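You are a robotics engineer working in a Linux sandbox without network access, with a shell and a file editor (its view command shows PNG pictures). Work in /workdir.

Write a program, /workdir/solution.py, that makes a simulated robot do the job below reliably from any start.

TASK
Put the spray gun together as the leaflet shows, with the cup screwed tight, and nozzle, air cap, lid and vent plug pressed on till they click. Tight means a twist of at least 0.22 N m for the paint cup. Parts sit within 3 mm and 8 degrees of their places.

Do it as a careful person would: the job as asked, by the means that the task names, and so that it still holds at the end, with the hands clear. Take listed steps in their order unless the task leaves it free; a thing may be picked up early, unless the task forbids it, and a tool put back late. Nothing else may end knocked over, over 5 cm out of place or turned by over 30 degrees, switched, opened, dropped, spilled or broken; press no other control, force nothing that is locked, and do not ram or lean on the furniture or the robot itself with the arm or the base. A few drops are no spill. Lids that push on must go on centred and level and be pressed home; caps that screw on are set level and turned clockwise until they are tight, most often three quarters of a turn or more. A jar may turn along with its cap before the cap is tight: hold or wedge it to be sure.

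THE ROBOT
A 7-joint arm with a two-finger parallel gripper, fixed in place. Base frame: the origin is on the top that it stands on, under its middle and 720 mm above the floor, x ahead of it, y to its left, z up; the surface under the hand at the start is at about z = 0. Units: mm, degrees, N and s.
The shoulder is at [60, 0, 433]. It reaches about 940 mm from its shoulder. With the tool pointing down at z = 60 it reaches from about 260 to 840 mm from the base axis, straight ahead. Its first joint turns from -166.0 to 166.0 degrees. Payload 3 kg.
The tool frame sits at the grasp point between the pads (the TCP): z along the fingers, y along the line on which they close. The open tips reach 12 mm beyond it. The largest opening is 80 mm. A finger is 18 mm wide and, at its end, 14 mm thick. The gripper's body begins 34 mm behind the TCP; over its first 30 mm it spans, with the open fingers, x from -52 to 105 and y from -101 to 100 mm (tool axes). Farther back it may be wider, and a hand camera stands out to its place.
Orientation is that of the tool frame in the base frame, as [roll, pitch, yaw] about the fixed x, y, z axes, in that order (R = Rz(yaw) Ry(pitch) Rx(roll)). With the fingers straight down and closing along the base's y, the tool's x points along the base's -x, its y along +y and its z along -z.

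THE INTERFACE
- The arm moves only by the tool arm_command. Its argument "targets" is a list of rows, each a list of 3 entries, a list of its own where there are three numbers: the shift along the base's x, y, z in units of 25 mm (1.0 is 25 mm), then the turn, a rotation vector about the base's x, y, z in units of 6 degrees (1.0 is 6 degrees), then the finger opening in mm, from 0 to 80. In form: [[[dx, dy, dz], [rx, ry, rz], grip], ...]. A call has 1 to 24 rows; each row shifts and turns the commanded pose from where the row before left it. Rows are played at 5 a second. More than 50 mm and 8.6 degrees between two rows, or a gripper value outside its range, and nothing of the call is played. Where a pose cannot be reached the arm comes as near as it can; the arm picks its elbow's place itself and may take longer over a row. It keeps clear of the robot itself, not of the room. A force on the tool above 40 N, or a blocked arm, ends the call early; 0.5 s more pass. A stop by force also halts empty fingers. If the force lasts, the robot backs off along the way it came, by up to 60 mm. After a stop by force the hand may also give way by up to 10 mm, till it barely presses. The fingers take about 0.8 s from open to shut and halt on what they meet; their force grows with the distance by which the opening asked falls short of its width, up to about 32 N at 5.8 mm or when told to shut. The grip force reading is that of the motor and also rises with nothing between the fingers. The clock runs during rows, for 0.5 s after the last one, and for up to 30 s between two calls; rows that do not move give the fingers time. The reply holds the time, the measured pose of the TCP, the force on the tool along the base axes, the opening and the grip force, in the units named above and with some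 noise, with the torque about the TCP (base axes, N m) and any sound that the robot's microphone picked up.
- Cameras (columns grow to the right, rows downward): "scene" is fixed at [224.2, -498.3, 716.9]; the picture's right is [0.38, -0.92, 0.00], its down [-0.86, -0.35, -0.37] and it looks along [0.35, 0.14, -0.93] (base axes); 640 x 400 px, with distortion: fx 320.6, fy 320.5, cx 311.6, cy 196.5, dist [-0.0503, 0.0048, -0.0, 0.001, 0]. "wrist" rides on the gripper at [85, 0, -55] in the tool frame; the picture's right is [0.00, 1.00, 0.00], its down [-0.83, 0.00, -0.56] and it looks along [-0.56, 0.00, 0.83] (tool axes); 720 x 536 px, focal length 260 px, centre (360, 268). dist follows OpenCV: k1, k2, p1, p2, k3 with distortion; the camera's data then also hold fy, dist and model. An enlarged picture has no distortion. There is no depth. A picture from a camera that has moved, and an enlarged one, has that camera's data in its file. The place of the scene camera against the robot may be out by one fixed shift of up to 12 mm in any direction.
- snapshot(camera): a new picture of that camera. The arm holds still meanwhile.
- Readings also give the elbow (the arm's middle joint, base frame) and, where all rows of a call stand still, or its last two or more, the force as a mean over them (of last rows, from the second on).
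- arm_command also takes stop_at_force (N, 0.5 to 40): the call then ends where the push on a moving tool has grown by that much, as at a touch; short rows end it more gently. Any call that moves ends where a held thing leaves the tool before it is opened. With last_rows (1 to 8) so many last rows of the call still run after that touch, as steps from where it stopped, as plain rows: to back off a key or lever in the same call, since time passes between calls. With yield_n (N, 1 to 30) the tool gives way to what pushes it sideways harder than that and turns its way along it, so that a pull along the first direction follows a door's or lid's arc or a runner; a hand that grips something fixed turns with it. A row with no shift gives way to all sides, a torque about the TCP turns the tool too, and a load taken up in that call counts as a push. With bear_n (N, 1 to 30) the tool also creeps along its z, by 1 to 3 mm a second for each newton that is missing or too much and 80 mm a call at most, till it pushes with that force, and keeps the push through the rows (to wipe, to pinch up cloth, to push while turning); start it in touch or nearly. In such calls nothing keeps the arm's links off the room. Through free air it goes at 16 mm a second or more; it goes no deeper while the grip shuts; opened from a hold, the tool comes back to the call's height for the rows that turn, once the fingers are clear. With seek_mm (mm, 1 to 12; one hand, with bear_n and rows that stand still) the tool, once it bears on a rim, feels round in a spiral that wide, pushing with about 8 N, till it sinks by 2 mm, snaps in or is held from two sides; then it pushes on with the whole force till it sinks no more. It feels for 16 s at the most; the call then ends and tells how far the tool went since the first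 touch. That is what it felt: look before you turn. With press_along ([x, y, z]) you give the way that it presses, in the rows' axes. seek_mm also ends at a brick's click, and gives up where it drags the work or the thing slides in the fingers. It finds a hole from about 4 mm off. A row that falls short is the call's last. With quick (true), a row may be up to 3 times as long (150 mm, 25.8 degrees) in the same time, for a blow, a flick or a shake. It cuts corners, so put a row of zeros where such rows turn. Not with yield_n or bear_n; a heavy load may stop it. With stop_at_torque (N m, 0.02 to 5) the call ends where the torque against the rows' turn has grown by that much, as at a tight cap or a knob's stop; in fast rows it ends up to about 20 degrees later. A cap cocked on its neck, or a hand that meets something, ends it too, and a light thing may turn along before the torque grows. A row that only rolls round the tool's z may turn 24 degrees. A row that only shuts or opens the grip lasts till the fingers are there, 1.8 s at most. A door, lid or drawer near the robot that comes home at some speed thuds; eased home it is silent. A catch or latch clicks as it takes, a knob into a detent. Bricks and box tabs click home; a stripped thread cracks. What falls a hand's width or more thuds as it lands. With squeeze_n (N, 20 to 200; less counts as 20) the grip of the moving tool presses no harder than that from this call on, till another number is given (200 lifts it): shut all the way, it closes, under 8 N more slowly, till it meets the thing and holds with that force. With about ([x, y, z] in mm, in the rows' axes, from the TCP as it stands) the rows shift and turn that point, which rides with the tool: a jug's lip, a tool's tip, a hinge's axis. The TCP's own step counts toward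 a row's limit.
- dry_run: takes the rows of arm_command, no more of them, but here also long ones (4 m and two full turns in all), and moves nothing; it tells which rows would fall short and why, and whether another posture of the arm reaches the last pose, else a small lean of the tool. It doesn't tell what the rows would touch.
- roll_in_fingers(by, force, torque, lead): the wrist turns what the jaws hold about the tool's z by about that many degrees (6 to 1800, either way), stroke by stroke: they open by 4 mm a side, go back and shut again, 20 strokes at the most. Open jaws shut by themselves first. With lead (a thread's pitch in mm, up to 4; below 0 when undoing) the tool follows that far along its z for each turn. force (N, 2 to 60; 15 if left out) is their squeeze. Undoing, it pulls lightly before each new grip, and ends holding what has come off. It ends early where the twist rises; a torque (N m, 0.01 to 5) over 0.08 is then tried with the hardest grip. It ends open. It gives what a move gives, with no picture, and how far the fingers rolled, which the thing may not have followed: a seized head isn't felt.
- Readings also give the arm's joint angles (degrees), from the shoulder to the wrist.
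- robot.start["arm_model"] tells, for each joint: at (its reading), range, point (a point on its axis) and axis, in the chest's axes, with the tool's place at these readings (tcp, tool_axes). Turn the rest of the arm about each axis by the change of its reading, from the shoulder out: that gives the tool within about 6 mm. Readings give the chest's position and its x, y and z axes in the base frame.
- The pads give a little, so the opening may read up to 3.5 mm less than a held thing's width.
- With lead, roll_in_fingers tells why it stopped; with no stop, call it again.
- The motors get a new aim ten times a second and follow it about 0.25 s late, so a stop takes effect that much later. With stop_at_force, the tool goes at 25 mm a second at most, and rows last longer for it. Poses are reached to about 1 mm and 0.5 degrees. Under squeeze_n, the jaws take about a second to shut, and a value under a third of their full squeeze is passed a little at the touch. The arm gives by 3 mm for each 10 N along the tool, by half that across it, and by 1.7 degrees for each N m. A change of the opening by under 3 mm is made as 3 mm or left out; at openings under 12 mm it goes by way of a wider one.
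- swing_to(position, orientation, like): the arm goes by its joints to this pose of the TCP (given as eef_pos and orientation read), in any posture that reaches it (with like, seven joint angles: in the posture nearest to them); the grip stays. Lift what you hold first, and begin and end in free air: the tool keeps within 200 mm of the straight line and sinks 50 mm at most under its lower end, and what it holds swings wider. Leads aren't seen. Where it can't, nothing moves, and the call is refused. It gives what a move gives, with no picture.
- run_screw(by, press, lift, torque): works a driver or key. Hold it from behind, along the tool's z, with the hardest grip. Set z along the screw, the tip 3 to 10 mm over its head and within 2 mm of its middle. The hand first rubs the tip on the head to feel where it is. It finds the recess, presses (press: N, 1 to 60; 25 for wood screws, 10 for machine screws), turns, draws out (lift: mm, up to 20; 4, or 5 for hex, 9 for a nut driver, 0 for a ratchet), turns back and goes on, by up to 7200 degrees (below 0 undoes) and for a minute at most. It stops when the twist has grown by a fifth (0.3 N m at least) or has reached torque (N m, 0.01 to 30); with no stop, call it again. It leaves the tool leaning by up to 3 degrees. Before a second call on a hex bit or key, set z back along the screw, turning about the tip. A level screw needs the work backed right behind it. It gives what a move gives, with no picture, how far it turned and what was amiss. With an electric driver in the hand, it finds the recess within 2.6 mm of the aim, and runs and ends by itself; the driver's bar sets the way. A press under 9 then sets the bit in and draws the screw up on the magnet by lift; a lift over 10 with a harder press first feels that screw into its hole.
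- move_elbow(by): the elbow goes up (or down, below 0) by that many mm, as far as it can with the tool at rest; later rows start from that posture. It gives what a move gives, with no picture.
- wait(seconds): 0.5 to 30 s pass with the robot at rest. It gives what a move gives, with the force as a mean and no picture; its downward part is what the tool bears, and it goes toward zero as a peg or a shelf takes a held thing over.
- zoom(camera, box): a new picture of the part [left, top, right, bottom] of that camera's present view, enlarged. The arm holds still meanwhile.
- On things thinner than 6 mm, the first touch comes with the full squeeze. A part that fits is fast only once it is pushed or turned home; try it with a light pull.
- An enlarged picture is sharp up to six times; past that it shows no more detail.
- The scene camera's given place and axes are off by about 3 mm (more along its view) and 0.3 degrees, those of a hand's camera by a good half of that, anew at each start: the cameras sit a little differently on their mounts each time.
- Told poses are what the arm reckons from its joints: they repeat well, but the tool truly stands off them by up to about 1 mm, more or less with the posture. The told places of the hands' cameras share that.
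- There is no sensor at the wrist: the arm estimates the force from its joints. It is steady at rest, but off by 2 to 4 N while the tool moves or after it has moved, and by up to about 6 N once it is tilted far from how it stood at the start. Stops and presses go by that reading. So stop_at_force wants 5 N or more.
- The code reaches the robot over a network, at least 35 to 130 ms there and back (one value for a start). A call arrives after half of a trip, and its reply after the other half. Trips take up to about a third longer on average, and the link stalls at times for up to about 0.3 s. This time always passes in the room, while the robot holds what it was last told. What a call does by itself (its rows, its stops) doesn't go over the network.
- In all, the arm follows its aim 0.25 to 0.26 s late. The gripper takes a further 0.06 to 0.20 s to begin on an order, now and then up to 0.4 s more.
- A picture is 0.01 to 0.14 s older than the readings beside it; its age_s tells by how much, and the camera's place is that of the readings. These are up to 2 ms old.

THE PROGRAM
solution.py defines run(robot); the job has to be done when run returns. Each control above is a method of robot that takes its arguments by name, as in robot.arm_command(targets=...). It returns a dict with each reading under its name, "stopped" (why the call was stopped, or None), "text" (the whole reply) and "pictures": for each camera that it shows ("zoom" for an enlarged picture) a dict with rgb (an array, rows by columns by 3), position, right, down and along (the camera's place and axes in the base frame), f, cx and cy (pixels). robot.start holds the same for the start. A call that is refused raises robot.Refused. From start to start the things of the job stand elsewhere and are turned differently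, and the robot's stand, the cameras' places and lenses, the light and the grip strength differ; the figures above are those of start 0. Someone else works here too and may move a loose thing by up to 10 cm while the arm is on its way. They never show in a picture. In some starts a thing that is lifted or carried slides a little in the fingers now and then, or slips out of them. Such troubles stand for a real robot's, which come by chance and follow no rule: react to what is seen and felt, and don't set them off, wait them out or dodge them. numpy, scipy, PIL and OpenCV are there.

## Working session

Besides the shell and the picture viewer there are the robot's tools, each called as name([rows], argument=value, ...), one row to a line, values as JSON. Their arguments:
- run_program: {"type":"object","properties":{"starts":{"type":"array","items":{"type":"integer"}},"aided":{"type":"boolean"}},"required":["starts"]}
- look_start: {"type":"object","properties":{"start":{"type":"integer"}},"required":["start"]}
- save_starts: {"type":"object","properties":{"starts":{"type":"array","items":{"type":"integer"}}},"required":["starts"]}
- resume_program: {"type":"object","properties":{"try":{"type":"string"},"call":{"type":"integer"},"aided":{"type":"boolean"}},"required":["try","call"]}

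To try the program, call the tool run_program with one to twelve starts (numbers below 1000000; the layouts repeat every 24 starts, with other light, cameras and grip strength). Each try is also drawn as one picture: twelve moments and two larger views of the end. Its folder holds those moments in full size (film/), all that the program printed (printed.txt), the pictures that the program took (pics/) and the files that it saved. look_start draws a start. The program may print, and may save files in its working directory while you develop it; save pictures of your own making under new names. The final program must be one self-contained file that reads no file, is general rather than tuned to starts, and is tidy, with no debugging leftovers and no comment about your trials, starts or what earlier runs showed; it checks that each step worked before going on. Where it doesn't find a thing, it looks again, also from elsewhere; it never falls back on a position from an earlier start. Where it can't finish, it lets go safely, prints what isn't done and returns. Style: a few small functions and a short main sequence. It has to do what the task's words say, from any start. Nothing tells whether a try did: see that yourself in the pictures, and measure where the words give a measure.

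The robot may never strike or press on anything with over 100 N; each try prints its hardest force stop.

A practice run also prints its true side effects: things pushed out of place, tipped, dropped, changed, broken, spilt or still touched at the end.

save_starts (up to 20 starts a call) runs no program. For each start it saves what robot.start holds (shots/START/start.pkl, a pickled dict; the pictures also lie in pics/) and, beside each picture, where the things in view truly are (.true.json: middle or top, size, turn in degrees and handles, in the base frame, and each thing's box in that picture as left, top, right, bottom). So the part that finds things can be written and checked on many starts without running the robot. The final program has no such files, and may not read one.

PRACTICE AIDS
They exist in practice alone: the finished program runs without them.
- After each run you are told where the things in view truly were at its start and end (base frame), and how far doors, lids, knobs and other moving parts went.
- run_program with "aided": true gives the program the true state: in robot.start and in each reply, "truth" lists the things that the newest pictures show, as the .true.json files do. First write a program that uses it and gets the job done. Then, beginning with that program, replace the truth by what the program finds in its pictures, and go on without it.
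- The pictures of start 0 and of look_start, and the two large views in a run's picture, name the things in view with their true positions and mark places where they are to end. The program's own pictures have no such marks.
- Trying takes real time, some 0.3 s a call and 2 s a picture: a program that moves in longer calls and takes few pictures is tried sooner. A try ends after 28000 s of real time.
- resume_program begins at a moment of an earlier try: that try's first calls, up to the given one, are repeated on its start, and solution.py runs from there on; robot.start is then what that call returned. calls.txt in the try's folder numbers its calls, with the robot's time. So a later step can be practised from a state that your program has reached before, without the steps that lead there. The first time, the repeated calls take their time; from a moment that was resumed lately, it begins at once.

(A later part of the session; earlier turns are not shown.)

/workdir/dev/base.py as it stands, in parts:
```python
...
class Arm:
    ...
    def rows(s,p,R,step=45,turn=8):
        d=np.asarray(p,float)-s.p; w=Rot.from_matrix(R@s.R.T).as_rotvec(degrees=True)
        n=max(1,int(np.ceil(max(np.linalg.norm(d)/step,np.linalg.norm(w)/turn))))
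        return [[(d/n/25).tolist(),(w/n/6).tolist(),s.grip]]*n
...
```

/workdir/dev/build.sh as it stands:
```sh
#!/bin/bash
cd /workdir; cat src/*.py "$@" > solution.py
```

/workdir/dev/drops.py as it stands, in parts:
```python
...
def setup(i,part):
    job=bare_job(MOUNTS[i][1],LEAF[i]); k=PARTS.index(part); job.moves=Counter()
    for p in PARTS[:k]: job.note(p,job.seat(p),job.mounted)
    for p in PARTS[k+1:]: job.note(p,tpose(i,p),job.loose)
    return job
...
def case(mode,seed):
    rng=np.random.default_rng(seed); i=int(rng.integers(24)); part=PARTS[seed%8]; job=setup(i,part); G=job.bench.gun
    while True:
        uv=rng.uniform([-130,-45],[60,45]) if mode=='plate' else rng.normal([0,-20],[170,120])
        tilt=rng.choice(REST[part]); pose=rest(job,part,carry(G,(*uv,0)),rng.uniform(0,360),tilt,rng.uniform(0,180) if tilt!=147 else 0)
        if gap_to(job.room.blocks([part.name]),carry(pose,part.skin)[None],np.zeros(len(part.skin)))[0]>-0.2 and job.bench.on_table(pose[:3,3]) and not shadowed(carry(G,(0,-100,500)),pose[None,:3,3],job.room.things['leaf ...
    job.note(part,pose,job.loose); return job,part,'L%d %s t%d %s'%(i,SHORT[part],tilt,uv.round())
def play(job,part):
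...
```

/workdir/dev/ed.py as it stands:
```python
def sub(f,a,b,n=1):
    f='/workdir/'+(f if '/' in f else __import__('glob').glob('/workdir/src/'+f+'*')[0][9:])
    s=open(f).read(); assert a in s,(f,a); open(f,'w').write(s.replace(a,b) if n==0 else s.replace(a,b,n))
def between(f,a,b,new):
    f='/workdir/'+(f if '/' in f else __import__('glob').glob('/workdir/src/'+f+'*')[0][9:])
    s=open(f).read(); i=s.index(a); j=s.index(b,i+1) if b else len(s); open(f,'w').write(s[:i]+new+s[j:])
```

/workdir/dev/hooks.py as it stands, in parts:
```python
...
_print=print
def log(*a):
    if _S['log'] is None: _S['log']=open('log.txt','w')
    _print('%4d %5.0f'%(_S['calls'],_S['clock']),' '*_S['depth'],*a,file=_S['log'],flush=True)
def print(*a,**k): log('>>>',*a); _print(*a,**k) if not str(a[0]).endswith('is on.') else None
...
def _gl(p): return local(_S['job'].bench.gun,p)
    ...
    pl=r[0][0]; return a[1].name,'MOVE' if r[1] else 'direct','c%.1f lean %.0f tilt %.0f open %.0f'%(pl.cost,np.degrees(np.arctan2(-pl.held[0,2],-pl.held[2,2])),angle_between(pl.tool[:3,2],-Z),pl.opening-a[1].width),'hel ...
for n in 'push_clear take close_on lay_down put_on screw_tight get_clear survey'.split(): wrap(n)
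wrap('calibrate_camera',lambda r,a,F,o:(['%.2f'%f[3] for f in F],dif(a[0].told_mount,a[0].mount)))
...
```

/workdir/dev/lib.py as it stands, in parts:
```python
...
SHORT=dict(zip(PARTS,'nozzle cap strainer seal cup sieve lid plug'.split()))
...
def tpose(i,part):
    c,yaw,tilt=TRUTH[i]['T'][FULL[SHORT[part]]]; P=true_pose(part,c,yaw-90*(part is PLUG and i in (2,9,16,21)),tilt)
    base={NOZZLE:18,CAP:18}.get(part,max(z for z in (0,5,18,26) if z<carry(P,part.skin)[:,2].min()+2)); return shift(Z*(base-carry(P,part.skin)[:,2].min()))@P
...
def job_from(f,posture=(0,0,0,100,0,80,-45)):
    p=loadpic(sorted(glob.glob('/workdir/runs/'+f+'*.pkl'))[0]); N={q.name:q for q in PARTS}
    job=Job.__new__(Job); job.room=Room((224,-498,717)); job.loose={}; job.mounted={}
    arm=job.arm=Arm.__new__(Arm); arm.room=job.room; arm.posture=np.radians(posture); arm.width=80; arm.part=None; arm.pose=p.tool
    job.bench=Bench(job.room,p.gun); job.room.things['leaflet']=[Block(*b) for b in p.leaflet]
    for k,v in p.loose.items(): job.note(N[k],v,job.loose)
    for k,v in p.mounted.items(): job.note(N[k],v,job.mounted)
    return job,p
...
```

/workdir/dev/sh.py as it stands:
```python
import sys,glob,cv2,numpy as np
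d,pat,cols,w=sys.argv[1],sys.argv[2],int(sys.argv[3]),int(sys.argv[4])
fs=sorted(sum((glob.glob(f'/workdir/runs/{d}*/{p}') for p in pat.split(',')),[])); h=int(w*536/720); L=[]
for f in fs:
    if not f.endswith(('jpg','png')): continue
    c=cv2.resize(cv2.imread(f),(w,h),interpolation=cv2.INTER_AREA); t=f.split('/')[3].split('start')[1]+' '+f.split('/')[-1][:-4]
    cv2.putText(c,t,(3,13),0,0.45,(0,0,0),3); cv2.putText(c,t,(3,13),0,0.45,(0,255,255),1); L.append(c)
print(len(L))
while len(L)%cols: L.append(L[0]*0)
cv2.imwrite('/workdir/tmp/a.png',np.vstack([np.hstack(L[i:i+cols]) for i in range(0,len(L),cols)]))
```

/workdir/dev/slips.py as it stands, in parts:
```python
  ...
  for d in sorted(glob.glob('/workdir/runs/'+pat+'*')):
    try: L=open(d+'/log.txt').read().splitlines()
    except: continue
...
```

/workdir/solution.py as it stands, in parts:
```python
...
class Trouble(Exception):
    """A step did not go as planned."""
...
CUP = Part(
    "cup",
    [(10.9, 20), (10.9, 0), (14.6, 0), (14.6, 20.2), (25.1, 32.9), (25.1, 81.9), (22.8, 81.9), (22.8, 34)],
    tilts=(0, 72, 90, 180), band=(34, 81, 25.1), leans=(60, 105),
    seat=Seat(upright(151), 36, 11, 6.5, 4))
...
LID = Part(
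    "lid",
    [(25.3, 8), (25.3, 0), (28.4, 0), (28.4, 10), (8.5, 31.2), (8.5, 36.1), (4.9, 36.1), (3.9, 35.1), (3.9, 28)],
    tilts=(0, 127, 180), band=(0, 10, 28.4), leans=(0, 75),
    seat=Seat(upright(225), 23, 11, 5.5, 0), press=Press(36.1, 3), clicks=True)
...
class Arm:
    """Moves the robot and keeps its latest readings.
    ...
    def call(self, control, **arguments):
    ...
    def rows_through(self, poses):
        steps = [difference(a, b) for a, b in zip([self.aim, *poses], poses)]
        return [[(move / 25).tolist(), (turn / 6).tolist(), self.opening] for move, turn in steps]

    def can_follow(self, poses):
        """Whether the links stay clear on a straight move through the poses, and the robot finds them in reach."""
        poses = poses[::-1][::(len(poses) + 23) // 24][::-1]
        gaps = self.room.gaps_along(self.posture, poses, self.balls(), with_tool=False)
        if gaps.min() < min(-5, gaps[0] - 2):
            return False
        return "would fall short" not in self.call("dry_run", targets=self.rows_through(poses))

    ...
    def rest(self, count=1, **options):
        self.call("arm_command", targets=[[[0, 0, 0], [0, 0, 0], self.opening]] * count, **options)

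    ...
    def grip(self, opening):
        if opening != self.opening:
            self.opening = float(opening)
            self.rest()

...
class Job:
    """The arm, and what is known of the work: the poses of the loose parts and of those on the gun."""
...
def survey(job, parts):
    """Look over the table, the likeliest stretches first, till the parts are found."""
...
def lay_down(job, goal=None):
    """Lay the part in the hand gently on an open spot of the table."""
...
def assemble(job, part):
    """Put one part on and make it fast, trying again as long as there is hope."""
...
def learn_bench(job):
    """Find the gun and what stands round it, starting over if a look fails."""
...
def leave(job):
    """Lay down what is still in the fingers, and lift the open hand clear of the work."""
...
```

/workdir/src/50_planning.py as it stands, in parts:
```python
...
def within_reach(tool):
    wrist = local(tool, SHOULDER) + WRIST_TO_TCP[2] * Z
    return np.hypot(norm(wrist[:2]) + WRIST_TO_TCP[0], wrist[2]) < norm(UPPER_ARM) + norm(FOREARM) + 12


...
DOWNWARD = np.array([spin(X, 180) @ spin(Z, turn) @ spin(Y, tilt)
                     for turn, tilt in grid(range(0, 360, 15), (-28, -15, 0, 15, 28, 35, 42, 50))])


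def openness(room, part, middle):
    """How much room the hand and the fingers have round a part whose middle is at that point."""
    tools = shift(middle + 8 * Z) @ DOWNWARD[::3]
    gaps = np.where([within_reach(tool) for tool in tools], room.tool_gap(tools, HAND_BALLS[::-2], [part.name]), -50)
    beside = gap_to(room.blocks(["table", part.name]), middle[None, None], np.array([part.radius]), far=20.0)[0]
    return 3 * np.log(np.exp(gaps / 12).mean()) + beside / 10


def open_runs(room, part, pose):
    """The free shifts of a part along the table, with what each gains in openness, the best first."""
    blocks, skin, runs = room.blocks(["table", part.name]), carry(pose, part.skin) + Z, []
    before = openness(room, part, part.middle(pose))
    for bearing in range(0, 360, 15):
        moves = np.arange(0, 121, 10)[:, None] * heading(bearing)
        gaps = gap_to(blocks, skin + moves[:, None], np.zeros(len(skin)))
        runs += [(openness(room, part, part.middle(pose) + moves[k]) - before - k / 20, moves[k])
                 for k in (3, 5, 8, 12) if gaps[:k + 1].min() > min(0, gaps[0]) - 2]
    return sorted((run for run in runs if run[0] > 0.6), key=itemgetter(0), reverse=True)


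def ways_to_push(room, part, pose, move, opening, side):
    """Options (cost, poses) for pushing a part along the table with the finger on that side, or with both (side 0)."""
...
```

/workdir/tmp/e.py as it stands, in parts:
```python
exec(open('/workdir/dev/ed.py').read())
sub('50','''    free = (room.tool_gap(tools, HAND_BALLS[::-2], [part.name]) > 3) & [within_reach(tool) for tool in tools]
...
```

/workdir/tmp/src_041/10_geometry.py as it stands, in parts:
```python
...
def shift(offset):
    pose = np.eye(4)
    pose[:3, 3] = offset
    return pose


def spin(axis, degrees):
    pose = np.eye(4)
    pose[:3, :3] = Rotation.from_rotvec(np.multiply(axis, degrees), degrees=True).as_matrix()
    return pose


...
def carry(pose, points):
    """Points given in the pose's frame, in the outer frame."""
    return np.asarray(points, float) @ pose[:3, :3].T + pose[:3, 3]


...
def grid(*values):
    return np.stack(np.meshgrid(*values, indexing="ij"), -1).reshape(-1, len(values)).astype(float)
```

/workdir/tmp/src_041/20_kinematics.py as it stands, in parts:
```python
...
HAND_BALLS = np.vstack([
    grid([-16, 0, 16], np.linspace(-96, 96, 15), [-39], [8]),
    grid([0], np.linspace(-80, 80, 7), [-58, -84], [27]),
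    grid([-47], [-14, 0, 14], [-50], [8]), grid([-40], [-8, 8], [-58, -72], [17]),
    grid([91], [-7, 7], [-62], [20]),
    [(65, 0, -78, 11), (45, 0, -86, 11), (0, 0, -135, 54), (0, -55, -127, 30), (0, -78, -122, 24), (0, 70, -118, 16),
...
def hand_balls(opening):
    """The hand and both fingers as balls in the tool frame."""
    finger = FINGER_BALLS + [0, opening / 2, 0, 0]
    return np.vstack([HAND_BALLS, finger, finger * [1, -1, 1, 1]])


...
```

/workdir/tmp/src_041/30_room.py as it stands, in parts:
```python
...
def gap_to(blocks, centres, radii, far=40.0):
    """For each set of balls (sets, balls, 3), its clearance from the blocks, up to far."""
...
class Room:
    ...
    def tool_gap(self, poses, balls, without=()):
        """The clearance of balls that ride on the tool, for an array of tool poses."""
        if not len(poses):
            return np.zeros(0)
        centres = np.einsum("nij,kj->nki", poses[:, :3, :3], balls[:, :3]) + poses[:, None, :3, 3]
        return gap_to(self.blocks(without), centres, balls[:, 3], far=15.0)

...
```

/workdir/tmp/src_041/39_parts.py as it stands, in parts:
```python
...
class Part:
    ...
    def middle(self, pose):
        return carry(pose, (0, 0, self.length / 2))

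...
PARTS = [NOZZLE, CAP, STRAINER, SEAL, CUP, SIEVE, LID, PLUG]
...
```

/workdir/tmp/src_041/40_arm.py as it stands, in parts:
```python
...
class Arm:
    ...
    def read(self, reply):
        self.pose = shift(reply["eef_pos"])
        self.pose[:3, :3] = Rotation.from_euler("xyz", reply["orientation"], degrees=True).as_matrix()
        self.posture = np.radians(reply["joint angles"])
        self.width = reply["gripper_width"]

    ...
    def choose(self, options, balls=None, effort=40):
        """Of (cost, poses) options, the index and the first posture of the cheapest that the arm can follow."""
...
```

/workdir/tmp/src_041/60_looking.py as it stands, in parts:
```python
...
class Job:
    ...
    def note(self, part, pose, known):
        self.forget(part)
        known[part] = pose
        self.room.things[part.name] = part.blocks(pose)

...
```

```bash
cd /workdir && export OMP_NUM_THREADS=1 OPENBLAS_NUM_THREADS=1 && cat > tmp/v2.py <<'E'
__name__='x'
exec(open('/workdir/dev/drops.py').read())
DOWNWARD = np.array([spin(X, 180) @ spin(Z, turn) @ spin(Y, tilt) for turn, tilt in grid(range(0, 360, 15), (-35,-28, -15, 0, 15, 28, 35, 42, 50))])
for mode,seed in [('plate',s) for s in (1,6,7,11,17,25,29,32)]+[('wide',s) for s in (6,55,93)]:
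    job,part,name=case(mode,seed); pose=job.loose[part]; G=job.bench.gun; t=time.time()
    blocks, skin = job.room.blocks(["table", part.name]), carry(pose, part.skin) + Z
    b=openness(job.room,part,part.middle(pose)); out=[]
    for bearing in range(0,360,30):
        w=carry(spin(Z,bearing),G[:3,0]); moves=np.arange(0,121,10)[:,None]*w
        gaps = gap_to(blocks, skin + moves[:, None], np.zeros(len(skin))); best_=None
        for k in (1,2,3,5):
            if gaps[:k + 1].min() < min(0, gaps[0]) - 2: break
            ok=[(o,s) for o,s in ((0,0),(80,1),(80,-1)) if job.arm.choose(ways_to_push(job.room,part,pose,moves[k],o,s),hand_balls(o),1)]
            if not ok: break
            best_=(bearing,k*10,round(openness(job.room,part,part.middle(pose)+moves[k])-b,1))
        if best_: out.append(best_)
    print(mode,seed,name,'%.1f'%b,out,'%.0fs'%(time.time()-t),flush=True)
E
python3 tmp/v2.py
```

```text
plate 1 L11 cap t90 [13.  3.] -5.8 [(30, 20, np.float64(0.6)), (60, 30, np.float64(0.3)), (90, 30, np.float64(0.2)), (120, 30, np.float64(-0.2)), (150, 50, np.float64(-0.2)), (180, 50, np.float64(-0.3)), (210, 30, np.float64(-0.2)), (240, 30, np.float64(0.5)), (270, 30, np.float64(0.2)), (300, 20, np.float64(0.3))] 11s
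plate 6 L10 lid t180 [-10.  16.] -7.2 [(60, 10, np.float64(-0.5)), (90, 10, np.float64(-0.5)), (120, 10, np.float64(-0.3)), (150, 10, np.float64(-0.1)), (180, 10, np.float64(0.1))] 3s
plate 7 L22 plug t90 [-34.   5.] -6.3 [(180, 10, np.float64(-0.1)), (210, 20, np.float64(-0.5)), (240, 10, np.float64(-0.0)), (270, 10, np.float64(0.0)), (300, 20, np.float64(-0.0))] 3s
plate 11 L3 seal t0 [-35.   9.] -7.4 [(210, 10, np.float64(0.1)), (240, 20, np.float64(-0.1)), (270, 20, np.float64(0.1)), (300, 20, np.float64(-0.2))] 3s
plate 17 L17 cap t90 [-32. -20.] -5.3 [(30, 50, np.float64(-0.4)), (60, 30, np.float64(-0.9)), (90, 30, np.float64(-0.5)), (120, 10, np.float64(-0.5)), (180, 10, np.float64(-0.2)), (210, 10, np.float64(-0.0)), (240, 10, np.float64(0.2))] 8s
plate 25 L12 cap t90 [-24.   1.] -6.3 [(60, 10, np.float64(0.0)), (90, 10, np.float64(0.1)), (120, 20, np.float64(0.4)), (150, 10, np.float64(0.3)), (180, 10, np.float64(0.4)), (240, 10, np.float64(0.2)), (300, 10, np.float64(0.0))] 5s
plate 29 L22 sieve t0 [-34.   2.] -7.2 [(60, 20, np.float64(0.3)), (90, 20, np.float64(0.3)), (270, 30, np.float64(0.9)), (300, 30, np.float64(0.5)), (330, 10, np.float64(-0.2))] 8s
plate 32 L21 nozzle t0 [-21. -11.] -6.1 [(30, 10, np.float64(-0.2)), (60, 10, np.float64(-0.2)), (90, 10, np.float64(-0.2)), (120, 10, np.float64(-0.1)), (150, 10, np.float64(0.1)), (180, 10, np.float64(0.4)), (210, 10, np.float64(0.7)), (240, 10, np.float64(0.7)), (270, 10, np.float64(0.6))] 3s
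wide 6 L10 lid t180 [-23. 102.] -5.8 [] 1s
wide 55 L23 plug t180 [-506.  -57.] -6.0 [(0, 50, np.float64(0.0)), (180, 50, np.float64(-0.1)), (210, 20, np.float64(-0.4)), (240, 20, np.float64(-0.6)), (270, 10, np.float64(-0.4)), (300, 20, np.float64(-0.6)), (330, 20, np.float64(-0.4))] 2s
wide 93 L22 sieve t180 [-138.  121.] 1.6 [(0, 50, np.float64(0.2)), (30, 50, np.float64(-0.8)), (60, 50, np.float64(-2.8)), (90, 50, np.float64(-4.4)), (120, 30, np.float64(-0.9)), (150, 50, np.float64(-3.0)), (180, 50, np.float64(-2.3)), (210, 50, np.float64(1.6)), (240, 50, np.float64(0.7)), (270, 50, np.float64(-1.0)), (300, 10, np.float64(0.6)), (330, 50, np.float64(0.1))] 56s
```

```bash
cd /workdir && export OMP_NUM_THREADS=1 OPENBLAS_NUM_THREADS=1 && cat tmp/t1.py | head -30; python3 - <<'E'
exec(open('/workdir/dev/ed.py').read())
sub('50','(-28, -15, 0, 15, 28, 35, 42, 50)','(-35, -28, -15, 0, 15, 28, 35, 42, 50)')
between('50','def openness','def open_runs','''def openness(room, part, middle):
    """How much room the hand and the fingers have round and over a part whose middle is at that point."""
    tools, blocks = shift(middle + 8 * Z) @ DOWNWARD[::4], room.blocks(["table", part.name])
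    gaps = np.where([within_reach(tool) for tool in tools], room.tool_gap(tools, HAND_BALLS[::-2], [part.name]), -50)
    beside = gap_to(blocks, middle[None, None], np.array([part.radius]), far=20.0)[0]
    over = gap_to(blocks, middle + grid([0], [0], range(80, 140, 8))[None], np.zeros(8))[0]
    return 3 * np.log(np.exp(gaps / 12).mean()) + beside / 10 + over / 12


''')
sub('50','for k in (3, 5, 8, 12)','for k in (1, 2, 3, 5, 8, 12)')
E
(python3 dev/drops.py plate "1,6,7,11," 0 > tmp/o1.txt 2>&1 &  python3 dev/drops.py plate "17,25,29,32," 0 > tmp/o2.txt 2>&1; wait); cat tmp/o1.txt tmp/o2.txt | cut -c1-200
```

```text
exec(open('/workdir/dev/lib.py').read())
def setup(i):
    G=MOUNTS[i][1]; room=Room((224,-498,717)); arm=Arm.__new__(Arm); arm.room=room; arm.posture=np.radians([0,0,0,100,0,80,-45]); arm.width=80; arm.part=None
    bench=Bench(room,G); room.things['leaflet']=leaflet_blocks(LEAF[i]); G=bench.gun
    for p in PARTS: room.things[p.name]=p.blocks(tpose(i,p))
    return G,room,arm,bench
def desc(p,pl,pose):
    lean=np.degrees(np.arctan2(-pl.held[0,2],-pl.held[2,2])); g=pl.tool@pl.held
    return 'c%.1f l%.0f t%.0f o%.0f sk%.0f off%.0f'%(pl.cost,lean,angle_between(pl.tool[:3,2],-Z),pl.opening-p.width,angle_between(g[:3,2],pose[:3,2]),norm(carry(g,Z*sum(p.band[:2])/2)-carry(pose,Z*sum(p.band[:2])/2)))
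if __name__=='__main__':
  for i in map(int,sys.argv[1:]):
    G,room,arm,bench=setup(i)
    out=[]; T=time.time()
    for p in PARTS:
        pose=tpose(i,p); t=time.time(); plans=plan_taking(arm,p,pose,seat_goal(p,G@p.seat.pose))
        if not plans or plans[0].cost>6.5:
            o=p.name+' '+(desc(p,plans[0],pose) if plans else 'NONE')
            rest=tilts_for_laying(p,pose)[0]
            plans=plan_taking(arm,p,pose,table_goal(room,bench,p,rest,pose[:3,3]),True)
            o+=' move: '+(desc(p,plans[0],pose) if plans else 'NONE')
            if not plans:
                _,r2,a2,b2=setup(i); plans=plan_taking(a2,p,pose,table_goal(r2,b2,p,rest,pose[:3,3]),True); o+=' early: '+(desc(p,plans[0],pose) if plans else 'NONE')
            out.append(o+' %.0fs'%(time.time()-t))
        room.things[p.name]=p.blocks(G@p.seat.pose)
    print(i,'%.0fs'%(time.time()-T),' | '.join(out),flush=True)
1 L11 cap t90 [13.  3.] push[ -8. -29.] move8>t90 ok 1 24s
6 L10 lid t180 [-10.  16.] push[-3. 10.] push[-9.  5.] STUCK 121s
7 L22 plug t90 [-34.   5.] push[ 10. -17.] push[120.  -0.] ok 6 32s
11 L3 seal t0 [-35.   9.] STUCK 17s
17 L17 cap t90 [-32. -20.] STUCK 16s
25 L12 cap t90 [-24.   1.] push[-5.  9.] push[-5.  9.] STUCK 58s
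29 L22 sieve t0 [-34.   2.] push[  5. -19.] ok 7 41s
32 L21 nozzle t0 [-21. -11.] push[-5. -9.] move15>t0 ok 5 40s
```

```bash
cd /workdir && export OMP_NUM_THREADS=1 OPENBLAS_NUM_THREADS=1 && cat > dev/starts.py <<'E'
# offline planner on the start layouts: starts.py LAYOUTS...
__name__='x'
exec(open('/workdir/dev/drops.py').read())
for i in map(int,sys.argv[1:]):
    out=[]; t=time.time()
    for part in PARTS:
        job=setup(i,part); job.note(part,tpose(i,part),job.loose); r=play(job,part)
        if len(r)>1 or not r[0].startswith('ok') or int(r[0][3:])>6: out.append(SHORT[part]+' '+' '.join(r))
    print(i,'%.0fs'%(time.time()-t),' | '.join(out),flush=True)
E
(python3 dev/starts.py $(seq 0 2 23) > tmp/o1.txt 2>&1 &  python3 dev/starts.py $(seq 1 2 23) > tmp/o2.txt 2>&1; wait); cat tmp/o1.txt tmp/o2.txt | sort -n | cut -c1-220
```

```text
0 32s plug move7>t90 ok 5
1 33s 
2 14s plug ok 8
3 13s 
4 28s strainer ok 9
5 24s 
6 33s plug move6>t90 ok 4
7 14s plug move5>t90 ok 4
8 9s 
9 17s cup move6>t90 ok 1 | plug move4>t90 ok 5
10 22s plug move16>t90 ok 4
11 18s seal ok 7 | cup ok 8 | plug move11>t90 ok 5
12 25s 
13 32s plug move4>t90 ok 4
14 16s seal ok 8 | plug move7>t90 ok 5
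15 14s strainer ok 7 | seal ok 7 | cup move6>t90 ok 1 | plug move2>t90 ok 4
16 25s 
17 50s strainer ok 9 | plug move6>t90 ok 4
18 30s seal ok 8 | cup move10>t90 ok 3 | plug ok 8
19 31s strainer ok 8 | plug push[30.  0.] push[116. -31.] ok 5
20 13s seal ok 7 | plug move5>t90 ok 5
21 35s seal ok 9 | cup move3>t90 ok 1 | plug move10>t90 ok 5
22 11s seal ok 7
23 10s 
```

```bash
cd /workdir && cat > dev/stress.py <<'E'

# ================= dev: forced drops (the hand is opened on the way) to test recovery
_R=dict(rng=None,left=None,count=Counter(),P=0.8,MAX=1)
def print(*a,**k): log('>>>',*a)
def shut_on(job,part,held,_f=shut_on):
    _R['left']=None; _f(job,part,held)
    if _R['count'][part]<_R['MAX'] and _R['rng'].random()<_R['P']: _R['left']=int(_R['rng'].integers(3,32))
def _trace2(self,poses,_f=Arm.trace,**k):
    if self.part and _R['left'] is not None and not k and sys._getframe(2).f_code.co_name not in('settle',):
        last=sys._getframe(3).f_code.co_name=='put_on' and sys._getframe(2).f_code.co_name=='move'
        if len(poses)>_R['left'] or last:
            cut=min(_R['left'],len(poses)-1); _R['left']=None; part=self.part; _R['count'][part]+=1
            if not self.can_follow(poses): raise Trouble("the arm cannot go that way")
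            poses=poses[:cut+2]; rows=self.rows_through(poses); wide=min(80,self.width+8)
            for r in rows[cut:]: r[2]=wide
            self.aim=poses[-1]; self.part=None
            if len(rows)>24: self.call('arm_command',targets=rows[:-20]); rows=rows[-20:]
            self.opening=wide; self.call('arm_command',targets=rows); self.rest(3); self.grip(0)
            log('>>> DROP',part.name,'at',_gl(self.pose[:3,3]).round(),'w',self.width)
            if self.width>3: self.part=part
            else: raise Trouble('it is not in the fingers')
            return _f(self,poses[-1:])
        _R['left']-=len(poses)
    return _f(self,poses,**k)
Arm.trace=_trace2
def run(robot):
    job=Job(robot); lost=[]
    learn_bench(job); survey(job,PARTS)
    _R['rng']=np.random.default_rng(int(abs(job.bench.gun[0,3])*1000))
    for part in PARTS:
        try:
            assemble(job,part); print(f"The {part.name} is on.")
        except Trouble as t:
            print('LOST',part.name,t); lost.append(part.name)
            if job.arm.part:
                try: lay_down(job)
                except Trouble: break
            if part is CUP: break
            if part is LID: break
    leave(job); _print('drops',sum(_R['count'].values()),'lost',lost)
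E
cat > dev/st.py <<'E'
# summary of a stress run: st.py RUNGLOB
import sys,glob,re
for pat in sys.argv[1:]:
  for d in sorted(glob.glob('/workdir/runs/'+pat+'*')):
    try: L=open(d+'/log.txt').read().splitlines()
    except: continue
    print('==',d.split('/')[-1]); cur=[]
    for l in L:
        m=re.search(r'>>> DROP .* at \[(.*?)\]',l)
        if m: cur.append('DROP(%s)'%' '.join(m.group(1).replace('.','').split())); continue
        m=re.search(r'choose_taking .* (MOVE|direct) (c\S+).* at \[(.*?)\]',l)
        if m: cur.append('%s%s(%s)'%(m.group(1)[0],m.group(2)[1:],' '.join(m.group(3).replace('.','').split()))); continue
        if ' push_clear ' in l: cur.append('push')
        m=re.search(r'>>> Trouble with the .*?: (.*)',l)
        if m and not(cur and cur[-1].startswith('DROP')): cur.append('!'+m.group(1)[:28])
        m=re.search(r'>>> (The (.*) is on|LOST (.*))',l)
        if m:
            k=max([i for i,c in enumerate(cur) if c.startswith('DROP')][:1] or [0]); cur=cur[k:]
            if m.group(3) or any(c[0]=='!' for c in cur) or len(cur)>3: print('  ',l.split()[0],(m.group(2) or 'LOST '+m.group(3)[:8]),' '.join(cur)[:420])
            cur=[]
E
dev/build.sh dev/hooks.py dev/stress.py && python3 -c "import ast;ast.parse(open('solution.py').read())"
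```

```text
(no output)
```

run_program(starts=[132,133,134,135], aided=true)

```text
start 132: the program ran to its end; ended at 799 s after 690 calls; force stops 1, the hardest at 40 N; side effects: none; picture: runs/041_start132/film.png
truly, at the start (base frame, mm): paint strainer middle [709.0, 519.0, 19.0], turned -112.0 degrees; cup seal middle [652.0, 375.0, 21.0], turned -125.0 degrees; cup sieve middle [273.0, 204.0, 16.0], turned 164.0 degrees; fluid nozzle middle [364.0, 42.0, 28.0], turned -45.0 degrees; air cap middle [310.0, -12.0, 35.0], turned 45.0 degrees; paint cup middle [591.0, 106.0, 24.0], turned 57.0 degrees; cup lid middle [337.0, 271.0, 18.0], turned 56.0 degrees; vent plug middle [767.0, 305.0, 8.0], turned 70.0 degrees
truly, at the end (base frame, mm): cup seal middle [529.0, 178.0, 149.0], turned -119.0 degrees; air cap middle [490.0, 139.0, 125.0], turned -45.0 degrees; paint cup middle [529.0, 178.0, 192.0], turned -44.0 degrees; cup lid middle [529.0, 178.0, 243.0], turned 53.0 degrees; vent plug middle [529.0, 178.0, 264.0], turned 119.0 degrees
drops 6 lost []

start 133: the program ran to its end; ended at 2172 s after 1628 calls; force stops 0; side effects: none; picture: runs/041_start133/film.png
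truly, at the start (base frame, mm): paint strainer middle [342.0, -109.0, 19.0], turned -67.0 degrees; cup seal middle [309.0, 87.0, 29.0], turned 45.0 degrees; cup sieve middle [490.0, 412.0, 16.0], turned 178.0 degrees; fluid nozzle middle [626.0, 453.0, 28.0], turned 135.0 degrees; air cap middle [680.0, 508.0, 35.0], turned -135.0 degrees; paint cup middle [488.0, 162.0, 24.0], turned -24.0 degrees; cup lid middle [742.0, 343.0, 18.0], turned 52.0 degrees; vent plug middle [352.0, 350.0, 8.0], turned 9.0 degrees; spray gun leaflet middle [217.0, 483.0, 133.0], turned 38.0 degrees
truly, at the end (base frame, mm): cup seal middle [461.0, 317.0, 149.0], turned -31.0 degrees; cup sieve middle [592.0, 680.0, 16.0], turned -177.0 degrees; air cap middle [500.0, 356.0, 125.0], turned -45.0 degrees; paint cup middle [461.0, 317.0, 192.0], turned 177.0 degrees; cup lid middle [461.0, 317.0, 243.0], turned -164.0 degrees; vent plug middle [461.0, 317.0, 263.0], turned -44.0 degrees; spray gun leaflet middle [216.0, 483.0, 133.0], turned 38.0 degrees
drops 8 lost ['sieve']

start 134: the program ran to its end; ended at 1846 s after 1329 calls; force stops 1, the hardest at 40 N; side effects: none; picture: runs/041_start134/film.png
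truly, at the start (base frame, mm): paint strainer middle [486.0, 323.0, 19.0], turned -111.0 degrees; cup seal middle [182.0, 74.0, 21.0], turned 47.0 degrees; cup sieve middle [438.0, 171.0, 16.0], turned 49.0 degrees; fluid nozzle middle [556.0, 453.0, 28.0], turned 135.0 degrees; air cap middle [609.0, 507.0, 35.0], turned -135.0 degrees; paint cup middle [212.0, 288.0, 24.0], turned 98.0 degrees; cup lid middle [433.0, 523.0, 18.0], turned -128.0 degrees; vent plug middle [368.0, 214.0, 8.0], turned -122.0 degrees; spray gun leaflet middle [131.0, 494.0, 133.0], turned 49.0 degrees
truly, at the end (base frame, mm): cup seal middle [391.0, 317.0, 149.0], turned 44.0 degrees; fluid nozzle middle [427.0, 353.0, 125.0], turned 99.0 degrees; air cap middle [419.0, 343.0, 21.0], turned 47.0 degrees; paint cup middle [390.0, 317.0, 192.0], turned -32.0 degrees; cup lid middle [390.0, 317.0, 243.0], turned -123.0 degrees; vent plug middle [390.0, 317.0, 263.0], turned 3.0 degrees; spray gun leaflet middle [131.0, 494.0, 133.0], turned 49.0 degrees
drops 4 lost ['air cap']

start 135: the program ran to its end; ended at 1192 s after 1045 calls; force stops 0; side effects: none; picture: runs/041_start135/film.png
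truly, at the start (base frame, mm): paint strainer middle [387.0, 149.0, 24.0], turned -13.0 degrees; cup seal middle [191.0, 97.0, 21.0], turned -8.0 degrees; cup sieve middle [576.0, 13.0, 16.0], turned -10.0 degrees; fluid nozzle middle [713.0, 127.0, 28.0], turned 90.0 degrees; air cap middle [790.0, 128.0, 35.0], turned 180.0 degrees; paint cup middle [487.0, 274.0, 24.0], turned -178.0 degrees; cup lid middle [590.0, 265.0, 18.0], turned 15.0 degrees; vent plug middle [493.0, 65.0, 8.0], turned -74.0 degrees
truly, at the end (base frame, mm): cup seal middle [501.0, 148.0, 149.0], turned -7.0 degrees; air cap middle [556.0, 148.0, 125.0], turned 89.0 degrees; paint cup middle [500.0, 148.0, 192.0], turned -34.0 degrees; cup lid middle [500.0, 148.0, 243.0], turned 5.0 degrees; vent plug middle [500.0, 148.0, 263.0], turned -56.0 degrees; spray gun leaflet middle [426.0, 443.0, 133.0], turned -6.0 degrees
drops 8 lost []
```

```bash
cd /workdir; python3 dev/st.py 041
```

```text
== 041_start132
== 041_start133
   312 air cap DROP(224 -12 61) M7.2(147 158 17) M7.2(146 157 17) d0.6(-222 -250 17) d6.7(-221 -250 17)
   476 strainer DROP(-365 -214 70) d6.0(-432 -239 8) !it is not in the fingers. d6.7(-236 -233 8)
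   1133 seal DROP(-271 -54 95) M6.2(-268 -48 32) d4.6(-272 -45 34) d4.2(-269 -48 37) !it is not in the fingers. d4.6(-249 -264 2)
   1315 LOST sieve th DROP(53 63 271) push !there is no way to take it o push !there is no way to take it o push !there is no way to take it o push !there is no way to take it o push !there is no way to take it o push !there is no way to take it o push !there is no way to take it o push !there is no way to take it o
== 041_start134
   747 LOST air cap  DROP(80 -1 127)
== 041_start135
```

```bash
cd /workdir && grep -n "DROP\|>>>" runs/041_start134/log.txt | head -20 | cut -c1-150; awk '/DROP air cap/{f=1} f' runs/041_start134/log.txt | grep -v "   swing " | head -50 | cut -c1-200
```

```text
60: 120   127  >>> The nozzle is on.
74: 154   160   >>> DROP air cap at [ 80.  -1. 127.] w 0.0
75: 154   160  >>> Trouble with the air cap: it is not in the fingers.
195: 239   304  >>> Trouble with the air cap: it was not found.
277: 294   392  >>> Trouble with the air cap: it was not found.
380: 366   509  >>> Trouble with the air cap: it was not found.
460: 422   602  >>> Trouble with the air cap: it was not found.
557: 490   708  >>> Trouble with the air cap: it was not found.
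686: 596   878  >>> Trouble with the air cap: it was not found.
820: 681  1018  >>> Trouble with the air cap: it was not found.
913: 747  1136  >>> Trouble with the air cap: it was not found.
915: 747  1136  >>> LOST air cap the air cap would not go on
937: 808  1192  >>> The strainer is on.
949: 843  1236   >>> DROP seal at [  2.  -1. 220.] w 0.0
950: 843  1236  >>> Trouble with the seal: it is not in the fingers.
976: 919  1326  >>> Trouble with the seal: it did not go home.
1006:1011  1423  >>> The seal is on.
1036:1084  1585  >>> The cup is on.
1048:1117  1622   >>> DROP sieve at [  3.  -1. 274.] w 0.0
1049:1117  1622  >>> Trouble with the sieve: it is not in the fingers.
 154   160   >>> DROP air cap at [ 80.  -1. 127.] w 0.0
 154   160  >>> Trouble with the air cap: it is not in the fingers.
 154   160  get_clear
 161   167   look_at_seat [0.31 0.94 0.99] 0.72  0.2s
 161   167   with_horns None 0.2s
 161   167  look_on_gun None 0.35 col 0.00  tilt -1.0 [ -16.14   -1.61 -104.  ] v018_onaircap 1.1s
 161   167  survey
 164   172     with_horns None 0.2s
 164   172     with_horns None 0.2s
 164   172     with_horns None 0.2s
 164   172    part_sightings air cap [] 0.8s
 164   172   identify v019_survey ['air cap'] 0.9s
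 167   176     with_horns None 0.2s
 167   176     with_horns None 0.2s
 167   176     with_horns ('by 42', 'level -2.5') 0.2s
 167   176    part_sightings air cap [('0.53/0.59', [41.0, -1.0, 22.0], 3)] 0.8s
 170   181      with_horns None 0.2s
 170   181      with_horns None 0.2s
 170   181      with_horns None 0.2s
 170   181     part_sightings air cap [] 0.8s
 170   181    best_sighting v020_closeaircap 0.8s
 174   186      with_horns None 0.2s
 174   186      with_horns None 0.2s
 174   186      with_horns None 0.2s
 174   186     part_sightings air cap [] 0.8s
 174   186    best_sighting v021_closeaircap 0.9s
 174   186   identify v022_survey ['air cap'] 3.1s
 177   190     with_horns None 0.2s
 177   190     with_horns None 0.2s
 177   190     with_horns None 0.2s
 177   190    part_sightings air cap [] 1.0s
 177   190   identify v023_survey ['air cap'] 1.0s
 180   195     with_horns None 0.2s
 180   195     with_horns None 0.2s
 180   195     with_horns None 0.2s
 180   195    part_sightings air cap [] 0.8s
 180   195   identify v024_survey ['air cap'] 0.9s
 183   199    part_sightings air cap [] 0.1s
 183   199   identify v025_survey ['air cap'] 0.1s
 186   202    part_sightings air cap [] 0.1s
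 186   202   identify v026_survey ['air cap'] 0.1s
 191   211     with_horns None 0.2s
 191   211     with_horns None 0.2s
 191   211    part_sightings air cap [] 0.6s
 191   211   identify v027_survey ['air cap'] 0.6s
 194   216     with_horns None 0.2s
 194   216     with_horns None 0.2s
 194   216    part_sightings air cap [] 0.7s
 194   216   identify v028_survey ['air cap'] 0.7s
 198   223     with_horns None 0.2s
```

```bash
cd /workdir && awk '/DROP seal/{f=1} /The seal is on/{f=0} f' runs/041_start133/log.txt | grep -v "   swing " | awk '{print}' | cut -c1-170 | awk 'NR<24 || NR%14==0' | head -60
```

```text
 497   514    >>> DROP seal at [-271.  -54.   95.] w 0.0
 497   514  >>> Trouble with the seal: it is not in the fingers.
 497   514  get_clear
 497   514  survey
 501   520    part_sightings seal [('0.47/0.45', [-270.0, -39.0, 33.0], 89)] 0.2s
 504   524     part_sightings seal [('0.54/0.50', [-270.0, -48.0, 28.0], 2), ('0.51/0.50', [-270.0, -48.0, 28.0], 2)] 0.3s
 504   524    best_sighting v064_closeseal 0.3s
 509   530     part_sightings seal [('0.48/0.41', [-259.0, -50.0, 40.0], 89)] 0.2s
 509   530    best_sighting v065_closeseal 0.2s
 509   530   identify v066_survey ['seal'] 1.5s
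 512   534    part_sightings seal [] 0.1s
 512   534   identify v067_survey ['seal'] 0.1s
 515   538    part_sightings seal [('0.61/0.64', [-271.0, -46.0, 28.0], 1), ('0.60/0.64', [-271.0, -46.0, 28.0], 0)] 0.4s
 518   542     part_sightings seal [('0.49/0.45', [-271.0, -48.0, 28.0], 1)] 0.2s
 518   542    best_sighting v068_closeseal 0.2s
 521   545     part_sightings seal [('0.43/0.36', [-258.0, -51.0, 40.0], 90)] 0.2s
 521   545    best_sighting v069_closeseal 0.2s
 524   548     part_sightings seal [('0.50/0.48', [-271.0, -48.0, 28.0], 1)] 0.2s
 524   548    best_sighting v070_closeseal 0.2s
 527   551     part_sightings seal [('0.41/0.34', [-258.0, -52.0, 40.0], 88)] 0.2s
 527   551    best_sighting v071_closeseal 0.2s
 527   551   identify v072_survey ['seal'] 2.7s
 531   559    part_sightings seal [] 0.1s
 538   567   identify v075_survey ['seal'] 0.2s
 565   604   identify v082_survey ['seal'] 0.1s
 600   658     part_sightings seal [] 0.1s
 615   676    best_sighting v094_closeseal 0.2s
 639   705    best_sighting v101_closeseal 0.2s
 661   736    part_sightings seal [] 0.1s
 689   780  survey
 711   808   identify v120_survey ['seal'] 1.6s
 735   842   identify v127_survey ['seal'] 0.2s
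 760   877   identify v134_survey ['seal'] 1.4s
 782   905    best_sighting v136_closeseal 0.2s
 804   936    best_sighting v143_closeseal 0.3s
 836   981    part_sightings seal [] 0.1s
 864  1020    part_sightings seal [('0.54/0.48', [-275.0, -55.0, 40.0], 90)] 0.2s
 880  1036  survey
 908  1070     part_sightings seal [('0.37/0.36', [-265.0, -46.0, 41.0], 89)] 0.3s
 927  1091   identify v174_survey ['seal'] 0.1s
 953  1123     part_sightings seal [] 0.1s
 978  1156     part_sightings seal [('0.39/0.32', [-258.0, -52.0, 40.0], 89)] 0.2s
 995  1178    best_sighting v193_closeseal 0.3s
1010  1233     part_sightings seal [('0.53/0.50', [-270.0, -48.0, 28.0], 0), ('0.51/0.50', [-270.0, -48.0, 28.0], 0)] 0.3s
1051  1272     part_sightings seal [('0.70/0.78', [-249.0, -262.0, 2.0], 1)] 0.2s
1105  1322  look_on_gun [ 0.67 -0.28  2.52] 0.77 col 0.55  tilt 1.9 [-0.07  0.24  2.25] v211_onseal 0.6s
```

```bash
cd /workdir && python3 dev/sh.py 041_start134 'v020*,v021*,v022*' 3 420 && cp tmp/a.png tmp/b.png && python3 dev/sh.py 041_start133 'v064*,v065*,v068*' 3 420 && python3 -c "
import cv2,numpy as np
cv2.imwrite('/workdir/tmp/a.png',np.vstack([cv2.imread('/workdir/tmp/b.png'),cv2.imread('/workdir/tmp/a.png')]))"
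```

```text
3
3
```

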